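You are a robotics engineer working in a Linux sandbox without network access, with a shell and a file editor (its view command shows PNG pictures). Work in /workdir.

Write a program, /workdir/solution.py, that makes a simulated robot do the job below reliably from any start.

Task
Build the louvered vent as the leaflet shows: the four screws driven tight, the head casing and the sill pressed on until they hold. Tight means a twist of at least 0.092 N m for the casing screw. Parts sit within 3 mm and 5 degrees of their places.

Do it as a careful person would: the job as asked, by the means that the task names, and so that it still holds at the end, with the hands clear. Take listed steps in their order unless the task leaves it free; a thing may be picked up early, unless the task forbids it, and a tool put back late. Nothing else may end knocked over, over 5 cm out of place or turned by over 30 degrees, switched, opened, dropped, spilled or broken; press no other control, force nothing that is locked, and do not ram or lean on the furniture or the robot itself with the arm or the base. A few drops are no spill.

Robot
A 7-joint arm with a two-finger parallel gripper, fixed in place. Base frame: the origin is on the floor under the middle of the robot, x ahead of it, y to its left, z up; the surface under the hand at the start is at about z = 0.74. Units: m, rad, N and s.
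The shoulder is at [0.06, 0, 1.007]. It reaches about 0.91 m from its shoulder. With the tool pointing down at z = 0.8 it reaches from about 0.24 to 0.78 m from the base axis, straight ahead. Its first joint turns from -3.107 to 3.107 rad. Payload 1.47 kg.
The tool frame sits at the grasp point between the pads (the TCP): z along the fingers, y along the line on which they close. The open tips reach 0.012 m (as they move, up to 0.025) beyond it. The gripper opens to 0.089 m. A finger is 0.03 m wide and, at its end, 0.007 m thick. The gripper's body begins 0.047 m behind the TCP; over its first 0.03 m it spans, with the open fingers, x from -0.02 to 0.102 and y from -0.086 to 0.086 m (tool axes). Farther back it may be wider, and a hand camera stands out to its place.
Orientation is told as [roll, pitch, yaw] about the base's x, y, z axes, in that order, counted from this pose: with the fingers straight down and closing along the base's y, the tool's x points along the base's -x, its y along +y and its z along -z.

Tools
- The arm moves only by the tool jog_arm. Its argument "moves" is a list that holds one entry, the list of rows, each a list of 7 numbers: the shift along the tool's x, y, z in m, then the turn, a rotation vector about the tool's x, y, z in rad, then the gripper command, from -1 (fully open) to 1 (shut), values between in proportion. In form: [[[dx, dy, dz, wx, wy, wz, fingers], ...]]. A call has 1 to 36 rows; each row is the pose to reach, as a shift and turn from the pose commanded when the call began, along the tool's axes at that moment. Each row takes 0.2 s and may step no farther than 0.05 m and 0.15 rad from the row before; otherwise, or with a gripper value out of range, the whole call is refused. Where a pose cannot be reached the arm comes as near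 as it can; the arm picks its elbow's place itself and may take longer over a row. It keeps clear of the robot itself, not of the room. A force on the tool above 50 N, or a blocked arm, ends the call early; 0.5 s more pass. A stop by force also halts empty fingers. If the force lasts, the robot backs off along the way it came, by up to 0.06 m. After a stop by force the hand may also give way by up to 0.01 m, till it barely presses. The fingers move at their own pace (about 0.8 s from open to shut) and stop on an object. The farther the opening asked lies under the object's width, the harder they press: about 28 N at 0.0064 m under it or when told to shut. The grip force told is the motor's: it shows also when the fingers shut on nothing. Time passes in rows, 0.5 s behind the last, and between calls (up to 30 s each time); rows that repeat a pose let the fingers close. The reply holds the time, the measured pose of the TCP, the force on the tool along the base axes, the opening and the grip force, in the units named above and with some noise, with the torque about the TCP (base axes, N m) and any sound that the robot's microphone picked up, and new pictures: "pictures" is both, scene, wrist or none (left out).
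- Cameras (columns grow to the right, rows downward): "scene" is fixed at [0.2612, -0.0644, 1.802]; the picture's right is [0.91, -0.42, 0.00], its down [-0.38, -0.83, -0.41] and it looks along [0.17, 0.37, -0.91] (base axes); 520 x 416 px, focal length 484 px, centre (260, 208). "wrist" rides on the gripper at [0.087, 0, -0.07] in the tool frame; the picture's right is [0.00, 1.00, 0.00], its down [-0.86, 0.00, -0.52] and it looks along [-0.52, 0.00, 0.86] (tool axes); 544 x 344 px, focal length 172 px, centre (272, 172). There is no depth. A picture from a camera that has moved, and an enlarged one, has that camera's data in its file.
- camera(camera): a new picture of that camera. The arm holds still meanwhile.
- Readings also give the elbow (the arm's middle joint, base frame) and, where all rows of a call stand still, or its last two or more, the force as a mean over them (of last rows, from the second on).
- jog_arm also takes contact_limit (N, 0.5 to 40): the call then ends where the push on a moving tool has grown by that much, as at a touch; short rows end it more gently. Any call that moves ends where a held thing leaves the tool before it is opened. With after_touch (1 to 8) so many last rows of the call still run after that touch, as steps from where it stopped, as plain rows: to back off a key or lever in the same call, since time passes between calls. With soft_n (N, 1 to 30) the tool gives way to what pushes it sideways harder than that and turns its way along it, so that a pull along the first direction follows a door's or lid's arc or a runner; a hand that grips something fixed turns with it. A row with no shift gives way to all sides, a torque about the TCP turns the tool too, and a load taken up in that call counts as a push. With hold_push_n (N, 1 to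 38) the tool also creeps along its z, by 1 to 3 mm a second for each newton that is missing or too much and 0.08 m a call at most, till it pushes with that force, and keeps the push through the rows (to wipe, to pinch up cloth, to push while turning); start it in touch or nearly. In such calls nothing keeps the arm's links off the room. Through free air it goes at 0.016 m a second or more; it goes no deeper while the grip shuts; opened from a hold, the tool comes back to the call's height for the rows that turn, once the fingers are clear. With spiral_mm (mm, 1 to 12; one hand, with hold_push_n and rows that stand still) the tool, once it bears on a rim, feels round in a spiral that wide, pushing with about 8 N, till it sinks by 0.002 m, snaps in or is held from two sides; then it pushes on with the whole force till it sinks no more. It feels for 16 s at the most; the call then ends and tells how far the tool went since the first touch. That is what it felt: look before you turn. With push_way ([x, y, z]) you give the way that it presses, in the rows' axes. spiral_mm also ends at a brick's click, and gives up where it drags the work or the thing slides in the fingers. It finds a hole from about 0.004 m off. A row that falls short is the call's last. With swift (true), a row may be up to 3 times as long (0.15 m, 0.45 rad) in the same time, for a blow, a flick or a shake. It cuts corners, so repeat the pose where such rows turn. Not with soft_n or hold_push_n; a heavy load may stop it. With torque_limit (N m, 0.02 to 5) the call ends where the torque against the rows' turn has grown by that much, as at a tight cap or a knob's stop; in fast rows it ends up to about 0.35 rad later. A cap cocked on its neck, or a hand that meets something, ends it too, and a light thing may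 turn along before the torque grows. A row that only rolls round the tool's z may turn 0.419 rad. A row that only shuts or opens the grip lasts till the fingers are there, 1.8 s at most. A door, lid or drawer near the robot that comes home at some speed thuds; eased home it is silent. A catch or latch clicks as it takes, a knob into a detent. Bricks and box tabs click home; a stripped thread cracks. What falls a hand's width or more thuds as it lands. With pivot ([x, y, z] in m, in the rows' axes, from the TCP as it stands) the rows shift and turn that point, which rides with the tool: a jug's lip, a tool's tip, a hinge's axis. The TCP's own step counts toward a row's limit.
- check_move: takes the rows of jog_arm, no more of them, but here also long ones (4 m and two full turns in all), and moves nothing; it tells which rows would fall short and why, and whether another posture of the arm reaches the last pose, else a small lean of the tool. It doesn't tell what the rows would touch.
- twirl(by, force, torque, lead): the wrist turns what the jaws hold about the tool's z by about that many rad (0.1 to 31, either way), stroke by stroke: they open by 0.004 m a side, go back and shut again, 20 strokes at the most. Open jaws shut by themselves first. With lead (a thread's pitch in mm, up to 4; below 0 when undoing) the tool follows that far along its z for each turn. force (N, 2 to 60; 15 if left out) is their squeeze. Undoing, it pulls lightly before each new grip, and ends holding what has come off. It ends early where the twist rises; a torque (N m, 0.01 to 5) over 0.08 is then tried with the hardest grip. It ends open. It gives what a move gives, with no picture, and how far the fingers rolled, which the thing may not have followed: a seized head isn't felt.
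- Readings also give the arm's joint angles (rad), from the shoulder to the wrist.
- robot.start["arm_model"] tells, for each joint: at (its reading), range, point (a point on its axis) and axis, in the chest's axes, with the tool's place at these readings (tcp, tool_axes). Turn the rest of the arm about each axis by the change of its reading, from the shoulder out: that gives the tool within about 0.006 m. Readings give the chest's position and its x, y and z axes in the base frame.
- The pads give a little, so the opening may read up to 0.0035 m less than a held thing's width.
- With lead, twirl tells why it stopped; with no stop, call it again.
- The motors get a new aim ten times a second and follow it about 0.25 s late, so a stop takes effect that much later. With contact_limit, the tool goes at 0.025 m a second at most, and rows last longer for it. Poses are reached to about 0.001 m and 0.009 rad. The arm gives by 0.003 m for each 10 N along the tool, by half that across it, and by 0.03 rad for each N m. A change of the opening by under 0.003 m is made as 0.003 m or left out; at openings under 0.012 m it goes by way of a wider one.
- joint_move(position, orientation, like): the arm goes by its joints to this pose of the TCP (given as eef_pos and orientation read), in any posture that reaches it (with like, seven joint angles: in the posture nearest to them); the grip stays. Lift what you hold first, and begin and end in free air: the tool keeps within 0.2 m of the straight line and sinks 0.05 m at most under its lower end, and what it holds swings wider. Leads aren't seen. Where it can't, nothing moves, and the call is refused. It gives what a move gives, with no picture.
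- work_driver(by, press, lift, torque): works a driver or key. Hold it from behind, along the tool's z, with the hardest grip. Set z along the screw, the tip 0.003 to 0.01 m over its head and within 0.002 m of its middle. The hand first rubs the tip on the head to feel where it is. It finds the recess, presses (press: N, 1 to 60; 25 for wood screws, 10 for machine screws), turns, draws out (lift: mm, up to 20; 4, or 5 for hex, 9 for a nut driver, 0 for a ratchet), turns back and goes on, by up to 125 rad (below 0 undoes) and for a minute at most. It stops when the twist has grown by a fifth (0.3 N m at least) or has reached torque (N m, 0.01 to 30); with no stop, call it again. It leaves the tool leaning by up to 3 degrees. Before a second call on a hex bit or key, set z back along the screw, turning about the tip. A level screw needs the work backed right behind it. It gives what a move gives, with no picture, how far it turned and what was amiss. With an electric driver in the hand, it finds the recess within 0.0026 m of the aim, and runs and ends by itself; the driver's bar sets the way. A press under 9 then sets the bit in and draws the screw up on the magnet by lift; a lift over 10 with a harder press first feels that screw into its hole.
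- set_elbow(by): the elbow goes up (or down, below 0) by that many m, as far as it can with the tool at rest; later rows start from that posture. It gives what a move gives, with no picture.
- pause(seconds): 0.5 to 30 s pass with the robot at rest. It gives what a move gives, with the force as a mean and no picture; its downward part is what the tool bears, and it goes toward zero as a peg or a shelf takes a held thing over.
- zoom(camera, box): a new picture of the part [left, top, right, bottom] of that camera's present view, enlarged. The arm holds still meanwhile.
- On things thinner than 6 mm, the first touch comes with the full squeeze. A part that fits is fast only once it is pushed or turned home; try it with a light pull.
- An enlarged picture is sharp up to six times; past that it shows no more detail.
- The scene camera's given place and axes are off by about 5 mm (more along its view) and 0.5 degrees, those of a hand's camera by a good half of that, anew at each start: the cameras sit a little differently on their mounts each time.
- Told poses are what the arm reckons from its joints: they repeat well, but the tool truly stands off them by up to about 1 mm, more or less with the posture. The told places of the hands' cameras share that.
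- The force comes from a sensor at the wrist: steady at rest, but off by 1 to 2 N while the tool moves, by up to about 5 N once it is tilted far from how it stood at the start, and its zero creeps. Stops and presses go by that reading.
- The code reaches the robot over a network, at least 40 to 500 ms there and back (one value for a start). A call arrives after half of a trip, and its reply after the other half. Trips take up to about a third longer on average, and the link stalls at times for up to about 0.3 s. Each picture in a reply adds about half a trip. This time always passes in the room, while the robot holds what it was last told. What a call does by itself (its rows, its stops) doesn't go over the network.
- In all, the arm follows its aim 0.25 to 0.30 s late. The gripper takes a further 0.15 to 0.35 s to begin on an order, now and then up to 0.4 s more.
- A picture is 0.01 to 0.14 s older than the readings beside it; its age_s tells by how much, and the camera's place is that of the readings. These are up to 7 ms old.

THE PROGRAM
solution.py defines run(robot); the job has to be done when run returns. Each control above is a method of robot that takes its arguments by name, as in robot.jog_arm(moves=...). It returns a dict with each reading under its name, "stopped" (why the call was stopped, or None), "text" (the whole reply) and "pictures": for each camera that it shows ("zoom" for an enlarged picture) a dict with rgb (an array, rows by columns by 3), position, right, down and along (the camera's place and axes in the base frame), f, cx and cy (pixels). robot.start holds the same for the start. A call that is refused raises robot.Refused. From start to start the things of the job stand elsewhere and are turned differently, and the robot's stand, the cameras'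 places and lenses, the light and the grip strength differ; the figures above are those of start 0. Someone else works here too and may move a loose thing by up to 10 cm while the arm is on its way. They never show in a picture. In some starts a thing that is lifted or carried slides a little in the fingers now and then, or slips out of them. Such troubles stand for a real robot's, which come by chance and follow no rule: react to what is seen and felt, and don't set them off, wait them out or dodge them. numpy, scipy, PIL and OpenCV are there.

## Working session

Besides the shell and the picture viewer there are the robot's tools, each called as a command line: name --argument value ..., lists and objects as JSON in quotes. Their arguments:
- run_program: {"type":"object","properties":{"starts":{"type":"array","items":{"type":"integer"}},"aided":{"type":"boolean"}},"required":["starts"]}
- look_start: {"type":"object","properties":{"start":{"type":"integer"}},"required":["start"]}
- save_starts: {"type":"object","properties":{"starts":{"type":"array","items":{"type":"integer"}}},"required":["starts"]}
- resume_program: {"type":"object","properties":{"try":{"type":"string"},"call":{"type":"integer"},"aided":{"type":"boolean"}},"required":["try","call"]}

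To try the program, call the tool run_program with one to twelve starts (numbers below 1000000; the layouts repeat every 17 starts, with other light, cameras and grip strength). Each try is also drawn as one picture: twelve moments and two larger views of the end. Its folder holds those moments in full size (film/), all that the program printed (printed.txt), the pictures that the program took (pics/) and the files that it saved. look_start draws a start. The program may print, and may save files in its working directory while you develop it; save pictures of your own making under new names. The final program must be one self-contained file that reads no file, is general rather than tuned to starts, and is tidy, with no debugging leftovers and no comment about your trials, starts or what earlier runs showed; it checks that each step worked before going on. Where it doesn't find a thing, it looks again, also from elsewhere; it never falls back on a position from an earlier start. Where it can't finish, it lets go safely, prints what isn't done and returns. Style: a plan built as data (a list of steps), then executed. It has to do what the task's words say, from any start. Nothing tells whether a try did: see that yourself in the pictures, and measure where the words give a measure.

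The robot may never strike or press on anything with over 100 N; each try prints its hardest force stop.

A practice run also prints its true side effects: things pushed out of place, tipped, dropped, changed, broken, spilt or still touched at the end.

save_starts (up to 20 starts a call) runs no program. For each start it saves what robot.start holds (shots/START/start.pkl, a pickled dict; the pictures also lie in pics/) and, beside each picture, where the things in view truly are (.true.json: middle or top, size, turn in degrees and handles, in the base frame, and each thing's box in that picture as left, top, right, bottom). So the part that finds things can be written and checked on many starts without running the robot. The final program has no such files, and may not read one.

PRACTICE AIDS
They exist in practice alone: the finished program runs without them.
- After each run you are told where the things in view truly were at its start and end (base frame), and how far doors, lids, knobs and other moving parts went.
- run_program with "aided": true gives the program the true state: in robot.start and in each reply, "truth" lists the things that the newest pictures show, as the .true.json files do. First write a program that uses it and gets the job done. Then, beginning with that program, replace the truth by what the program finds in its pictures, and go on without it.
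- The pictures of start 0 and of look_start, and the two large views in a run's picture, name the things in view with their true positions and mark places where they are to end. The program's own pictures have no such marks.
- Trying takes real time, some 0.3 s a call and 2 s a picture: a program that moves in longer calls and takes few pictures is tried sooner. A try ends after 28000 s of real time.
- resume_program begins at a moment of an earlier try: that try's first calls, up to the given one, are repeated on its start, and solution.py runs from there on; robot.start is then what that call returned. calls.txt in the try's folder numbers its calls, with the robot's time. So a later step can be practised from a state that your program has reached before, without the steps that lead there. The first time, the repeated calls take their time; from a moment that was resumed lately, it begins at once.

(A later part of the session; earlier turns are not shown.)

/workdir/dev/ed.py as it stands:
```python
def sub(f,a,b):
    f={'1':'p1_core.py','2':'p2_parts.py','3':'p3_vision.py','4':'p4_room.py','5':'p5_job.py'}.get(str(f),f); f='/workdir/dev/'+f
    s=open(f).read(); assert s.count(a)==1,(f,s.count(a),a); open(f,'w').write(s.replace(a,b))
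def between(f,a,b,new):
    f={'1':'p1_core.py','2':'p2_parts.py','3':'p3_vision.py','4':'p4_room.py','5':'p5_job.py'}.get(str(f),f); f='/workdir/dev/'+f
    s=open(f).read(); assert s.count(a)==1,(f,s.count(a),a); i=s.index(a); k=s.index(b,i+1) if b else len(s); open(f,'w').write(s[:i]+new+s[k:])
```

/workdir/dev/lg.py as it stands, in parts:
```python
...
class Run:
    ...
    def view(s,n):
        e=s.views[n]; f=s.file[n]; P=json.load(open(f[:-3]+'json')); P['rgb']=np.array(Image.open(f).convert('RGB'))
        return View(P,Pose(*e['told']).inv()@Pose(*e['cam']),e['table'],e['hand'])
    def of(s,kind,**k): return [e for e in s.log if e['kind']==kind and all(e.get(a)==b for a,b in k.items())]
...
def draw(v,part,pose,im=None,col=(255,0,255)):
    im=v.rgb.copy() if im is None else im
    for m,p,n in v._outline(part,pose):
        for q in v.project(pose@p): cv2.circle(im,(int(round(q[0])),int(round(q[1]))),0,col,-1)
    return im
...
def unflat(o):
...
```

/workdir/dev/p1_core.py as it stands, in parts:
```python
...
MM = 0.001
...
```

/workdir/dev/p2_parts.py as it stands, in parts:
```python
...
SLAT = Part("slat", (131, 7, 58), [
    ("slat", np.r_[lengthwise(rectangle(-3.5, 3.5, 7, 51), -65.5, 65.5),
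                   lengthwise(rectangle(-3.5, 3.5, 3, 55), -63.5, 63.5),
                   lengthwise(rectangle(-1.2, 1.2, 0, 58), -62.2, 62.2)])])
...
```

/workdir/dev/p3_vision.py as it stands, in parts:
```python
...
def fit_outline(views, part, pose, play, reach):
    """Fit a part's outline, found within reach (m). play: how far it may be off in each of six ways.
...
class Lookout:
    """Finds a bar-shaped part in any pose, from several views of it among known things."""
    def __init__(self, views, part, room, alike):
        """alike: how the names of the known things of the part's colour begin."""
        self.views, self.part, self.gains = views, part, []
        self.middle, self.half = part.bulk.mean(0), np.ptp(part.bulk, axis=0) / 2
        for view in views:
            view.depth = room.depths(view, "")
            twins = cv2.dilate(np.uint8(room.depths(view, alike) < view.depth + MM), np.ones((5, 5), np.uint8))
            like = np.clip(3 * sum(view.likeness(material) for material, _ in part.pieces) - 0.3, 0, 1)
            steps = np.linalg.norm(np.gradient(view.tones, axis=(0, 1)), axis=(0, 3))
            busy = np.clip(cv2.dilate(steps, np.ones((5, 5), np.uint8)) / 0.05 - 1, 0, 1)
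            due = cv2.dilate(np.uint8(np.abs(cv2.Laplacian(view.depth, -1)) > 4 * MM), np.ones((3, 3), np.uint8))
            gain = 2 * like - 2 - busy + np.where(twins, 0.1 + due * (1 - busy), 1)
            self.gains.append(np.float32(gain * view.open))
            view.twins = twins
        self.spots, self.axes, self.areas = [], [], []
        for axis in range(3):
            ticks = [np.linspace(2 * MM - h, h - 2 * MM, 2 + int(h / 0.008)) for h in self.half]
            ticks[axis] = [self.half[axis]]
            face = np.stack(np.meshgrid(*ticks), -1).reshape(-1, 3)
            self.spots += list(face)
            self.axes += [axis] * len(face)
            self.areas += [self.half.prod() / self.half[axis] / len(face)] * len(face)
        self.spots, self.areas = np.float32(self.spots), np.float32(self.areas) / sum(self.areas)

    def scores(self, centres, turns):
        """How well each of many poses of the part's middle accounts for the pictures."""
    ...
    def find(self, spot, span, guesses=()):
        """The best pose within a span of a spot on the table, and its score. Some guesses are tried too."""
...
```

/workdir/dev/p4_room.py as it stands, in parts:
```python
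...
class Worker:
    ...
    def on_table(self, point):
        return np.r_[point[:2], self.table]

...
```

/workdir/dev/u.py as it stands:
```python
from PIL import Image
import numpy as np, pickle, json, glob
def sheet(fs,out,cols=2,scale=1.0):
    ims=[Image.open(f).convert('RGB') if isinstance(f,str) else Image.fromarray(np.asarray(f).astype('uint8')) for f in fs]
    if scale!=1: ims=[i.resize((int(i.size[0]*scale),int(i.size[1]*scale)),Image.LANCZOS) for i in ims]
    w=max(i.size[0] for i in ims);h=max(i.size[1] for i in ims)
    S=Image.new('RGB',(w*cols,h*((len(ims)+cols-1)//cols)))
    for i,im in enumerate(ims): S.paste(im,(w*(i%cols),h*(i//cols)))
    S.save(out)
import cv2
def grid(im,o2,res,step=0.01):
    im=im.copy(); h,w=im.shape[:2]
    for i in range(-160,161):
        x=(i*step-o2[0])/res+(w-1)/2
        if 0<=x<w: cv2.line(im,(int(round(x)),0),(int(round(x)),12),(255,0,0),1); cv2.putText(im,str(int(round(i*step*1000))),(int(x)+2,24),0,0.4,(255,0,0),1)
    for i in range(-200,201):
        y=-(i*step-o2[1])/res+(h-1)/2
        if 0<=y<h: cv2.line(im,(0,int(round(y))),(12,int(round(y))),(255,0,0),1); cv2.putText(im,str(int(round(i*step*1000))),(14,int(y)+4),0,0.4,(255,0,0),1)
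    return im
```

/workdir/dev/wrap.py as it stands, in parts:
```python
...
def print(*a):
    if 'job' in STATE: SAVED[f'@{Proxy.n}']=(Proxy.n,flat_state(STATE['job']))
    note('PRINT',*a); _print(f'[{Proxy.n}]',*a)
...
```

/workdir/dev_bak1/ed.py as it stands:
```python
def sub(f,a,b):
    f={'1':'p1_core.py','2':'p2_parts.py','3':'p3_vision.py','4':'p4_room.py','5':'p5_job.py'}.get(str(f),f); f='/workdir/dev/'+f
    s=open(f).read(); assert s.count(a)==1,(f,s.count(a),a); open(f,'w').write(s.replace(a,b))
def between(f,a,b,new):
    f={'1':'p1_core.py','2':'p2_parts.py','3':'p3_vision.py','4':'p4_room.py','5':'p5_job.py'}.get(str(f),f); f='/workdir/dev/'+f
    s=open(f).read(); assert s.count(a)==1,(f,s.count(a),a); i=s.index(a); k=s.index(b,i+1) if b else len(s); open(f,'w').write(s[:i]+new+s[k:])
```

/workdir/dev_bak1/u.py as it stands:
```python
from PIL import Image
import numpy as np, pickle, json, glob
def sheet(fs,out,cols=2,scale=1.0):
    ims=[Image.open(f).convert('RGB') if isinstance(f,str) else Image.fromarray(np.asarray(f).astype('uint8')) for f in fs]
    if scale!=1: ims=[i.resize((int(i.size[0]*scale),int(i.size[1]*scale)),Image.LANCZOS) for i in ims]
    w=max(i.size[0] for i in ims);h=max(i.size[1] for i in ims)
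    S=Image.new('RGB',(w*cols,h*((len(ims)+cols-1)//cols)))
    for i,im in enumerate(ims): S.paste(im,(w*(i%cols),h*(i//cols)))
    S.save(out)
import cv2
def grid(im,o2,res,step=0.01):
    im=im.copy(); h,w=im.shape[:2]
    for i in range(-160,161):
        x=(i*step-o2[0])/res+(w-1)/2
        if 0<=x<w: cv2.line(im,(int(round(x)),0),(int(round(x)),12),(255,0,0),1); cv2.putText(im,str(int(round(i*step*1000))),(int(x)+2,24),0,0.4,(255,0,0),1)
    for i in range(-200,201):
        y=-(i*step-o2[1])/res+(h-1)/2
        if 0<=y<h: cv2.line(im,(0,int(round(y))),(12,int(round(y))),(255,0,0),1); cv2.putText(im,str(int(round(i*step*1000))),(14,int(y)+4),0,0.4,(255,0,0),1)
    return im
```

```bash
cd /workdir/dev && cat t35.py && cat lg.py && cat wrap.py && cat mk.py && cat x_d.py x_s.py && cat off.py
```

```text
__name__='x'; exec(open('/workdir/dev/lg.py').read())
import os
def cases(names):
    for name in names:
        r=Run(name); S=r.of('survey')
        for k in range(0,len(S)-3,4):
            yield name,r,S[k:k+4]
ims=[]; prev={}
for name,r,S in cases(sys.argv[1:] or ('039_start7','045_start10','045_start11')):
    j=unflat(S[-1]['state']); views=[r.view(e['n']) for e in S]
    for k,p in enumerate(prev.get(name,[])): j.room.put(f'slat old{k}',p,SLAT_BOX)
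    t=time.time(); L=Lookout(views,SLAT,j.room,("slat","frame's louver")); t1=time.time()-t
    pose,score=L.find(j.on_table(S[0]['spot']),0.15); t2=time.time()-t
    for v in views: v.open*=1-v.twins
    p2,share=fit_outline(views,SLAT,pose,(3*MM,3*MM,3*MM,0.1,0.1,0.1),4*MM)
    prev.setdefault(name,[]).append(p2)
    T=[t for e in S for t in r.truth(e['n'],'louver slat')]; c=p2@L.middle; tr=min(T,key=lambda t:np.linalg.norm(c-t['centre']))
    tl=lambda p:min(np.degrees(np.arccos(abs(p.z[2]))),999)
    print(name,S[0]['n'],'score %.2f share %.2f'%(score,share),'coarse',(pose@L.middle-tr['centre'])*1000,'fine',(c-tr['centre'])*1000,'tilt %.1f %.1f true %d'%(tl(pose),tl(p2),min(tr['tilt'],180-tr['tilt'])),'dyaw %.1f'%((np.degrees(p2.yaw)-tr['yaw']+45)%90-45),'%.1f %.1f %.1fs'%(t1,t2,time.time()-t))
    g=np.clip(L.gains[0]*60+150,0,255).astype(np.uint8)
    ims+=[draw(views[0],SLAT,p2,col=(0,255,255)),np.dstack([g]*3)]
sheet(ims,'/workdir/pics/a.png',4,0.6)
print(L.scores(np.array([p@L.middle for p in (pose,p2)]),np.array([pose.R,p2.R]))*100)
import sys,glob,json,pickle,time; sys.path.insert(0,'/workdir/dev')
from u import *
for f in sorted(glob.glob('/workdir/dev/p[0-9]_*.py')): exec(open(f).read())
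np.set_printoptions(precision=1,suppress=True,linewidth=200)
PARTS={v.name:v for v in list(globals().values()) if isinstance(v,Part)}
class Run:
    def __init__(s,name):
        s.d=sorted(glob.glob(f'/workdir/runs/{name}*'),key=len)[0]; s.log,s.saved=pickle.load(open(s.d+'/log.pkl','rb'))
        fs=sorted([f for f in glob.glob(s.d+'/pics/*.png') if not f.split('/')[-1].startswith('000')],key=lambda f:int(f.split('/')[-1].split('_')[0]))
        vs=[e for e in s.log if e['kind']=='view']; s.file=dict(zip([e['n'] for e in vs],fs[len(fs)-len(vs):])); s.views={e['n']:e for e in vs}
    def view(s,n):
        e=s.views[n]; f=s.file[n]; P=json.load(open(f[:-3]+'json')); P['rgb']=np.array(Image.open(f).convert('RGB'))
        return View(P,Pose(*e['told']).inv()@Pose(*e['cam']),e['table'],e['hand'])
    def of(s,kind,**k): return [e for e in s.log if e['kind']==kind and all(e.get(a)==b for a,b in k.items())]
    def truth(s,n,name): return [t for t in s.views[n]['truth'] or [] if name in t['name']]
    def pic(s,n):
        v=s.view(n); im=v.rgb.copy()
        for e in s.log:
            if e['n']!=n: continue
            if e['kind']=='fit':
                draw(v,PARTS[e['part']],Pose(*e['out']),im); cv2.putText(im,'%.2f'%e['share'],(4,34),0,0.5,(255,255,0),1)
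            if e['kind']=='hole' and e['pixel'] is not None: cv2.drawMarker(im,tuple(np.int32(e['pixel']+0.5)),(255,0,255),0,7)
            if e['kind']=='search':
                for a,p in e['found']:
                    q=np.int32(v.project(Pose(*p)@(e['faces'][0][1]*MM*Z))); cv2.circle(im,tuple(q),9,(255,0,255),1); cv2.putText(im,'%.2f'%a,tuple(q+8),0,0.4,(255,255,0),1)
        cv2.putText(im,f"{n} {s.views[n]['step']}",(4,16),0,0.5,(255,255,0),1)
        return im
def draw(v,part,pose,im=None,col=(255,0,255)):
    im=v.rgb.copy() if im is None else im
    for m,p,n in v._outline(part,pose):
        for q in v.project(pose@p): cv2.circle(im,(int(round(q[0])),int(round(q[1]))),0,col,-1)
    return im
if __name__=='__main__' and len(sys.argv)>2:
    import os
    ims=[]
    for a in sys.argv[2:]:
        if '_' in a: r=Run(a)
        elif '-' in a: lo,hi=map(int,a.split('-')); ims+=[r.pic(n) for n in r.views if lo<=n<=hi]
        else: ims.append(r.pic(int(a)))
    sheet(ims,'/workdir/pics/a.png',int(sys.argv[1]),float(os.environ.get('S',1)))
def unflat(o):
    if isinstance(o,list): return [unflat(v) for v in o]
    if isinstance(o,tuple):
        if o[0]=='#part': return globals()[o[1]]
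        if o[0]=='#robot': return None
        if o[0]=='#dd': return defaultdict(list,{unflat(k):unflat(v) for k,v in o[1]})
        if o[0]=='#dict': return {unflat(k):unflat(v) for k,v in o[1]}
        if o[0]=='#tuple': return tuple(unflat(v) for v in o[1])
        x=object.__new__(globals()[o[1]]); x.__dict__.update({k:unflat(v) for k,v in o[2].items()}); return x
    return o
def state(run,step):
    j=unflat(Run(run).saved[step][1]); j.eye.arm=j.arm; return j
def why(j,pose,gap,skip=()):
    q=j.arm.model.posture(pose)
    if q is None: return 'unreachable'
    pts,rad=j._spheres(pose,q,gap); names=[n for n in j.room.things if not n.startswith(tuple(skip))]
    c={n:j.room.clearance(pts,rad,[m for m in j.room.things if not n.startswith(m)]) for n in names}
    n=min(c,key=c.get); return f'ease {j.arm.model.ease(q):.2f} {n} {c[n]*1000:.0f} q {q}'


# ======== debug wrapper (not part of the final program)
import pickle, time, copyreg, os
np.set_printoptions(precision=1, suppress=True, linewidth=200)
LOG=[]; TXT=[]; STATE={}
def note(*a):
    TXT.append(f'[{Proxy.n}] '+' '.join(str(x) for x in a))
_print=print
def print(*a):
    if 'job' in STATE: SAVED[f'@{Proxy.n}']=(Proxy.n,flat_state(STATE['job']))
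    note('PRINT',*a); _print(f'[{Proxy.n}]',*a)
class Proxy:
    n=0; last=None; truth=None
    def __init__(s,r): s._r=r; s.start=r.start; s.Refused=r.Refused
    def __getattr__(s,name):
        f=getattr(s._r,name)
        def call(**k):
            r=f(**k); Proxy.n+=1; Proxy.last=r
            if name in('zoom','camera'): Proxy.truth=r.get('truth')
            else:
                heard=[l for l in r['text'].split('\n') if l.startswith('heard')]
                if r.get('stopped') or heard or 'hold_push_n' in k or STATE.get('verbose'): note('   ',name,{a:b for a,b in k.items() if a not in('moves','push_way')},'stop:',(r.get('stopped') or '').replace('the force on the tool changed by as much as was asked; the commanded pose now lies on the row\'s line, as far along as the tool got','touch'),heard,'F',r.get('force'),'M',r.get('moment'),'gap',r.get('finger_gap'),'z',r['eef_pos'][2])
            return r
        return call
def PP(p): return (p.p,p.R)
def vinfo(v): return dict(n=v.n,cam=PP(v.camera),told=PP(v.told),table=v.table_,hand=v.hand_,truth=v.truth)
_vi=View.__init__
def vi(s,picture,correction,table,hand=()):
    _vi(s,picture,correction,table,hand); s.n=Proxy.n; s.table_=table; s.hand_=hand; s.truth=Proxy.truth
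    LOG.append(dict(kind='view',step=STATE.get('what'),**vinfo(s)))
View.__init__=vi
def uv(p):
    j=STATE['job']; return ((j.frame.local(p) if j.frame else p)*1000)
_fit=View.fit
def fit(s,part,pose,play,reach):
    out,share=_fit(s,part,pose,play,reach); d=pose.inv()@out
    note('   fit',part.name,'share %.2f'%share,'at',uv(out.p),'d',d.p*1000,np.degrees(turn_of(d.R)))
    LOG.append(dict(kind='fit',step=STATE.get('what'),part=part.name,pose=PP(pose),out=PP(out),play=play,reach=reach,share=share,held=STATE['job'].part is part,**vinfo(s)))
    return out,share
View.fit=fit
_search=View.search
def search(s,faces,middle,span,step,count=1,spacing=0.03):
    r=_search(s,faces,middle,span,step,count,spacing)
    note('   search',faces[0][0],[('%.2f'%a,*np.round(uv(p.p)[:2]).astype(int).tolist()) for a,p in r])
    LOG.append(dict(kind='search',step=STATE.get('what'),faces=faces,middle=middle,span=span,stepsize=step,found=[(a,PP(p)) for a,p in r],**vinfo(s)))
    return r
View.search=search
_hole=View.hole
def hole(s,place,diameter,reach):
    r=_hole(s,place,diameter,reach)
    note('   hole',None if r is None else uv(s.at_height(r,place[2])))
    LOG.append(dict(kind='hole',step=STATE.get('what'),place=place,diameter=diameter,reach=reach,pixel=r,**vinfo(s)))
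    return r
View.hole=hole
_cal=Eye.calibrate
def cal(s,*a):
    r=_cal(s,*a); note('   cal',s.correction.p*1000,np.degrees(turn_of(s.correction.R))*10,'frame',r[0].p*1000,'%.2f'%np.degrees(r[0].yaw),'miss %.2f'%(r[1]*1000)); return r
Eye.calibrate=cal
_follow=Arm.follow
def follow(s,poses,*a,**k):
    r=_follow(s,poses,*a,**k)
    if r and 'contact_limit' not in k and 'hold_push_n' not in k:
        note('   FOLLOW',r,'q',np.round(s.q*100),'want',np.round(s.model.posture(poses[-1])*100) if s.model.posture(poses[-1]) is not None else None,'off',s.tool.gap_to(poses[-1]),s.reply['text'][:200].replace('\n',' | '))
    return r
Arm.follow=follow
_unwind=Arm.unwind
def unwind(s):
    q=s.q; t=s.reply.get('t'); _unwind(s); note('   UNWIND',q,s.q,'took',s.reply['t']-(t or 0))
Arm.unwind=unwind
_feel=Worker.feel
def feel(s,goal,*a,**k):
    r=_feel(s,goal,*a,**k); note('   feel short %.1f'%(r*1000),'tcp',uv(s.arm.tool.p),'q',s.arm.q); return r
Worker.feel=feel
_shut=Worker.shut_on
def shut(s,part,*a):
    r=_shut(s,part,*a); note('   shut',part.name,r,'%.1f'%(s.arm.gap*1000),'tool z',np.round(s.frame.R.T@s.arm.tool.z*100)); return r
Worker.shut_on=shut
def held_truth(s,tag):
    LOG.append(dict(kind='held',tag=tag,n=Proxy.n,part=s.part.name,tool=PP(s.arm.tool),hold=PP(s.hold),step=STATE.get('what'),gap=s.arm.gap))
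    pose=s.arm.tool@s.hold; c=pose@((s.part.bulk.min(0)+s.part.bulk.max(0))/2)
    ts=[t for t in Proxy.truth or [] if s.part.name.split()[-1].replace('screw','casing screw') in t['name'] and 'centre' in t]
    if ts:
        t=min(ts,key=lambda t:np.linalg.norm(c-t['centre']))
        if np.linalg.norm(c-t['centre'])<0.06: note('   TRUTH',tag,s.part.name,'d(tool)',s.arm.tool.R.T@(t['centre']-c)*1000,'tilt',t.get('tilt'),'exp %.0f'%np.degrees(np.arccos(min(1,pose.z[2]))),'dyaw %.0f'%((t['yaw']-np.degrees(pose.yaw)+45)%90-45),'gap %.1f'%(s.arm.gap*1000))
_travel=Worker.travel
def travel(s,goal):
    _travel(s,goal)
    if s.part and AIDED(): s.eye.look(s.arm.tool@s.hold@s.part.corners,0.02); held_truth(s,'refit')
Worker.travel=travel
def AIDED(): return 'truth' in STATE['robot'].start
_shut2=Worker.shut_on
def shut2(s,part,*a):
    r=_shut2(s,part,*a)
    if r and AIDED(): s.eye.look(s.arm.tool@s.hold@part.corners,6*MM); held_truth(s,'shut')
    return r
Worker.shut_on=shut2
PARTS={k:v for k,v in list(globals().items()) if isinstance(v,Part)}
class Pk(pickle.Pickler):
    def persistent_id(s,o):
        for k,v in PARTS.items():
            if o is v: return k
        if isinstance(o,Proxy): return 'robot'
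        if isinstance(o,type) and o.__name__ in globals() and o.__module__==Pose.__module__: return o.__name__
        if isinstance(o,View): return 'none'
class Un(pickle.Unpickler):
    def persistent_load(s,k): return STATE['robot'] if k=='robot' else None if k=='none' else globals()[k]
def flat_state(o):
    if isinstance(o,Part): return ('#part',[k for k,v in PARTS.items() if v is o][0])
    if isinstance(o,Proxy): return ('#robot',)
    if isinstance(o,View): return None
    if type(o).__name__ in ('Pose','Arm','Eye','Room','Job','Kinematics'):
        return ('#obj',type(o).__name__,{k:flat_state(v) for k,v in o.__dict__.items() if not(type(o).__name__=='Eye' and k=='arm') and k!='reply'})
    if isinstance(o,defaultdict): return ('#dd',[(flat_state(k),flat_state(v)) for k,v in o.items()])
    if type(o).__name__=='Ground': return None
    if isinstance(o,dict): return ('#dict',[(flat_state(k),flat_state(v)) for k,v in o.items()])
    if isinstance(o,list): return [flat_state(v) for v in o]
    if isinstance(o,tuple): return ('#tuple',[flat_state(v) for v in o])
    return o
def unflat(o):
    if isinstance(o,list): return [unflat(v) for v in o]
    if isinstance(o,tuple):
        if o[0]=='#part': return PARTS[o[1]]
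        if o[0]=='#robot': return STATE['robot']
        if o[0]=='#dd': return defaultdict(list,{unflat(k):unflat(v) for k,v in o[1]})
        if o[0]=='#dict': return {unflat(k):unflat(v) for k,v in o[1]}
        if o[0]=='#tuple': return tuple(unflat(v) for v in o[1])
        x=object.__new__(globals()[o[1]]); x.__dict__.update({k:unflat(v) for k,v in o[2].items()}); return x
    return o
SAVED={}
_carry=carry_out
def carry_out(job,step):
    STATE['job']=job; STATE['what']=step[0]
    SAVED[step[0]]=(Proxy.n,flat_state(job))
    note('==',step[0],'t',job.arm.reply.get('t'))
    if step[0]==STOP: return False
    return _carry(job,step)
_run=run
def run(robot):
    global PLAN,Job
    robot=STATE['robot']=Proxy(robot)
    if RESUME:
        what,n,state=pickle.loads(RESUME); Proxy.n=n
        job=unflat(state); job.eye.arm=job.arm; job.arm.reply={'text':''}; job.arm.__dict__.setdefault('sounds',[])
        PLAN=PLAN[[s[0] for s in PLAN].index(what):]
        cls=Job
        for k,v in EXTRA.items(): job.__dict__.setdefault(k,v)
        cls.__new__=lambda c,*a:job; cls.__init__=lambda s,*a:None
    try: _run(robot)
    except SystemExit: print('exit')
    finally:
        open('log.txt','w').write('\n'.join(TXT)+'\n'); pickle.dump((LOG,SAVED),open('log.pkl','wb'))
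EXTRA={}
"""mk.py [final] | [stop=STEP] [from=RUNDIR:STEP]"""
import sys,pickle,glob
src=''.join(open(f).read() for f in sorted(glob.glob('/workdir/dev/p[0-9]_*.py')))
a=dict((x.split('=',1)+[''])[:2] for x in sys.argv[1:])
if 'final' not in a:
    src+=open('/workdir/dev/wrap.py').read()
    res=None
    if 'from' in a:
        d,what=a['from'].split(':'); d=glob.glob(f'/workdir/runs/{d}*')[0]
        n,state=pickle.load(open(d+'/log.pkl','rb'))[1][what]; res=pickle.dumps((what,n,state)); print('resume',d,'call',n)
    src+=f'STOP={a.get("stop")!r}\nRESUME={res!r}\n'
    if 'extra' in a: src+=open(a['extra']).read()
open('/workdir/solution.py','w').write(src); compile(src,'s','exec')
# deliberate drops for practice: DROPS maps a step's name to the share of the way at which to let go
import random
def survey(self,spot,tag):
    self.arm.set_gap(0.085); o=self.arm.model.outward(spot)
    for swing,slant in ((0,0),(0,35),(80,35),(-80,35)):
        self.look_down(spot,0.3,o+swing*DEG,slant*DEG); self.eye.look(spot,0.15)
        LOG.append(dict(kind='survey',n=Proxy.n,tag=tag,spot=spot,state=flat_state(self)))
_tv=Worker.travel
def tv(s,goal):
    f=DROPS.get(STATE['what'])
    if s.part and f is not None:
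        del DROPS[STATE['what']]
        way=s._way_to(goal)+[goal]
        if f>1: way+=[goal+(f-1)*0.1*DOWN_GROOVE@s.frame.R.T if s.part is SLAT else goal-(f-1)*0.1*Z]
        if f: s.arm.glide(way[:int(min(f,1)*len(way))+1])
        g=s.arm.gap; s.arm.set_gap(g+0.0045); s.arm.rest(0.7); s.arm.set_gap(0); note('DROPPED',STATE['what'],f,uv(s.arm.tool@s.hold.p)); s.check_hold()
    _tv(s,goal)
Worker.travel=tv
def rs(self):
    spot=self.leads[SLAT].pop(0)+0.03*Z; survey(self,spot,STATE['what'])
    if STATE['what'] in LAST: raise SystemExit
    self.take_slat()
Job.retrieve_slat=rs
__name__='x'; exec(open('/workdir/dev/lg.py').read())
from data import load
import pickle
def offline(i):
    T,p,R,am=load(i,'T'); T=list(T.values())
    start=pickle.load(open(glob.glob(f'/workdir/shots/{i}/start.pkl')[0],'rb'))
    class Rb: pass
    rb=Rb(); rb.start=start
    j=Job(rb); j.frame=Pose(p,R); j.T=T
    j.eye.calibrate=lambda s,f:(f,0); j.settle_frame()
    j.rack=j.frame@Pose.flat(-0.3,-0.065,0,0); j.room.put("rack", j.rack, *RACK_BOXES); [j.room.put(f"slat {s}", j.slot_pose(s), SLAT_BOX) for s in range(9)]
    D=[t for t in T if 'electric' in t['name']]
    j.D=D
    return j
if len(sys.argv)>1 and sys.argv[1]=='show':
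    for i in range(17):
        j=offline(i); print(i,[(np.round(j.frame.local(t['centre'])*1000),round((t['yaw']-np.degrees(j.frame.yaw))%360)) for t in j.T if 'driver' in t['name']],j.frame.local(j.arm.model.shoulder)*1000)
DRV={0:(262,97,21),3:(238,60,0),14:(260,42,0)}
def with_driver(i):
    j=offline(i)
    if j.D:
        t=j.D[0]; yaw=np.radians(t['yaw']); c=np.array(t['centre'])+0.003*heading(yaw)
    else:
        u,v,a=DRV[i]; c=j.frame@(u*MM,v*MM,0); yaw=j.frame.yaw+a*DEG
    j.driver=Pose.flat(c[0],c[1],j.table+DRIVER_FOOT,yaw); foot=j.on_table(c); stand=Pose.flat(*foot,yaw)
    j.room.put("stand", stand, (-55, 139, -35, 35, 0, 70)); j.room.put("hand driver", stand@Pose((0.081,0,0)), (-18, 18, -18, 18, 0, 198))
    j.room.put("driver", j.driver, (-22, 22, -22, 22, 60, 221)); j.room.drop("unseen")
    return j
```

```bash
cd /workdir/dev && cat > t36.py <<'E'
__name__='x'; exec(open('/workdir/dev/lg.py').read())
name,k=sys.argv[1],int(sys.argv[2])
r=Run(name); S=r.of('survey')[4*k:4*k+4]
j=unflat(S[-1]['state']); views=[r.view(e['n']) for e in S]
L=Lookout(views,SLAT,j.room,("slat","frame's louver"))
print(L.middle,L.half)
pose,score=L.find(j.on_table(S[0]['spot']),0.15)
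o=[v.open.copy() for v in views]
for v in views: v.open*=1-v.twins
p2,share=fit_outline(views,SLAT,pose,(3*MM,3*MM,3*MM,0.1,0.1,0.1),4*MM)
ims=[]
for v,g in zip(views,L.gains):
    g=np.dstack([np.clip(g*60+150,0,255).astype(np.uint8)]*3)
    ims+=[draw(v,SLAT,pose,draw(v,SLAT,p2,col=(0,255,255))),draw(v,SLAT,pose,draw(v,SLAT,p2,g,col=(0,255,255)))]
sheet(ims,'/workdir/pics/a.png',2,0.9)
print(L.scores(np.array([p@L.middle for p in (pose,p2)]),np.array([pose.R,p2.R]))*100)
E
python3 t35.py; python3 t36.py 045_start11 0
```

```text
039_start7 120 score 0.37 share 0.90 coarse [ -3.3   4.4 -17.4] fine [-0.6 -0.3 -1.1] tilt 82.5 79.0 true 79 dyaw 29.4 0.3 1.8 2.0s
045_start10 60 score 0.29 share 0.97 coarse [-2.7  4.1 -8.1] fine [-1.1  0.3  0.5] tilt 29.3 40.9 true 40 dyaw 4.6 0.2 1.7 1.9s
045_start10 146 score 0.35 share 0.95 coarse [  0.7   8.6 -13.9] fine [-0.6  0.2 -0.4] tilt 66.7 89.0 true 88 dyaw 5.1 0.2 1.7 1.8s
045_start10 212 score 0.31 share 0.44 coarse [  3.9   2.1 -10. ] fine [ 1.2  1.  -2.1] tilt 13.8 14.3 true 90 dyaw 14.5 0.3 1.8 1.9s
045_start11 62 score 0.28 share 0.68 coarse [15.  -1.6  9.5] fine [-0.3  1.4 -0.8] tilt 45.5 80.6 true 78 dyaw -38.3 0.3 1.8 2.0s
045_start11 146 score 0.41 share 1.00 coarse [-6.5  3.2 -7.9] fine [-0.8  0.7 -0.9] tilt 73.3 84.9 true 86 dyaw 12.2 0.3 1.8 1.9s
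[41.5 14.7]
[-0. -0.  0.] [0.1 0.  0. ]
[27.7  9.1]
```

View /workdir/pics/a.png

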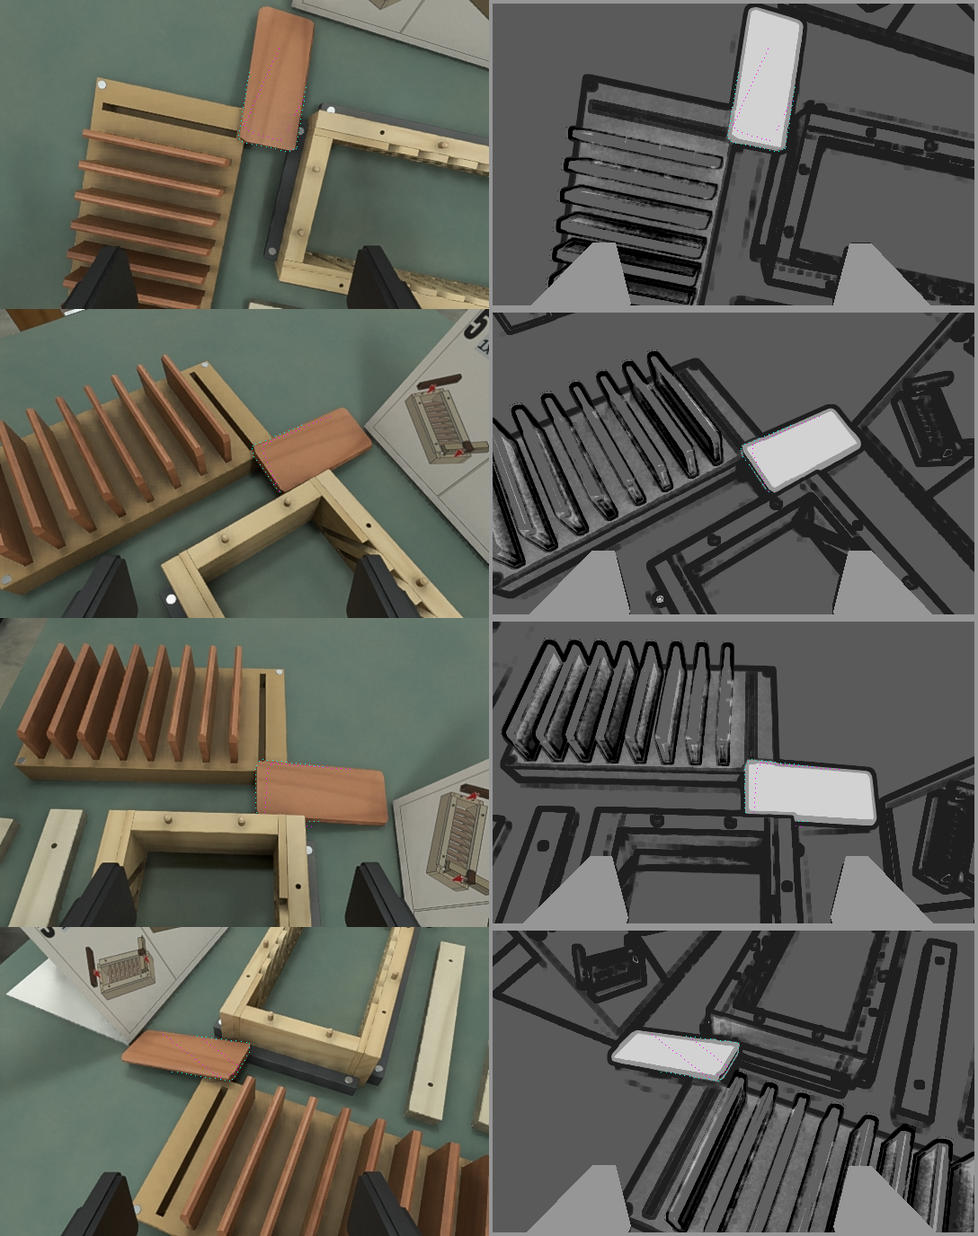

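```bash
cd /workdir/dev && cat > e_.py <<'E'
from ed import *
sub(3,'''            gain = 2 * like - 2 - busy + np.where(twins, 0.1 + due * (1 - busy), 1)
''','''            gain = 2 * like - 2 + np.where(twins, 0.1 + due * (1 - busy) - 0.3 * busy, 1)
''')
sub(3,'''            ticks = [np.linspace(2 * MM - h, h - 2 * MM, 2 + int(h / 0.008)) for h in self.half]
''','''            ticks = [np.linspace(-h, h, 3 + 2 * int(h / 0.005))[1::2] for h in self.half]
''')
E
python3 e_.py; python3 t35.py
```

```text
039_start7 120 score 0.64 share 0.90 coarse [-0.4  0.2  0.5] fine [-0.6 -0.3 -1.1] tilt 77.8 78.9 true 79 dyaw 29.4 0.3 2.3 2.4s
045_start10 60 score 0.64 share 0.97 coarse [-0.3  1.2 -2.4] fine [-1.1  0.3  0.5] tilt 40.8 40.9 true 40 dyaw 4.6 0.2 2.2 2.3s
045_start10 146 score 0.70 share 0.95 coarse [-0.5  0.9  0.6] fine [-0.6  0.2 -0.4] tilt 89.0 89.0 true 88 dyaw 5.1 0.2 2.2 2.3s
045_start10 212 score 0.52 share 1.00 coarse [-2.8  0.4 -0.1] fine [-0.2  1.   0.3] tilt 89.0 89.9 true 90 dyaw 9.4 0.2 2.2 2.3s
045_start11 62 score 0.41 share 0.60 coarse [-3.   0.5 21. ] fine [-0.4  1.4 -0.6] tilt 83.5 80.8 true 78 dyaw -38.3 0.2 2.2 2.3s
045_start11 146 score 0.65 share 1.00 coarse [-0.4  0.1 -0.2] fine [-0.8  0.7 -0.9] tilt 86.9 84.9 true 86 dyaw 12.2 0.3 2.3 2.4s
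[65.3 63.5]
```

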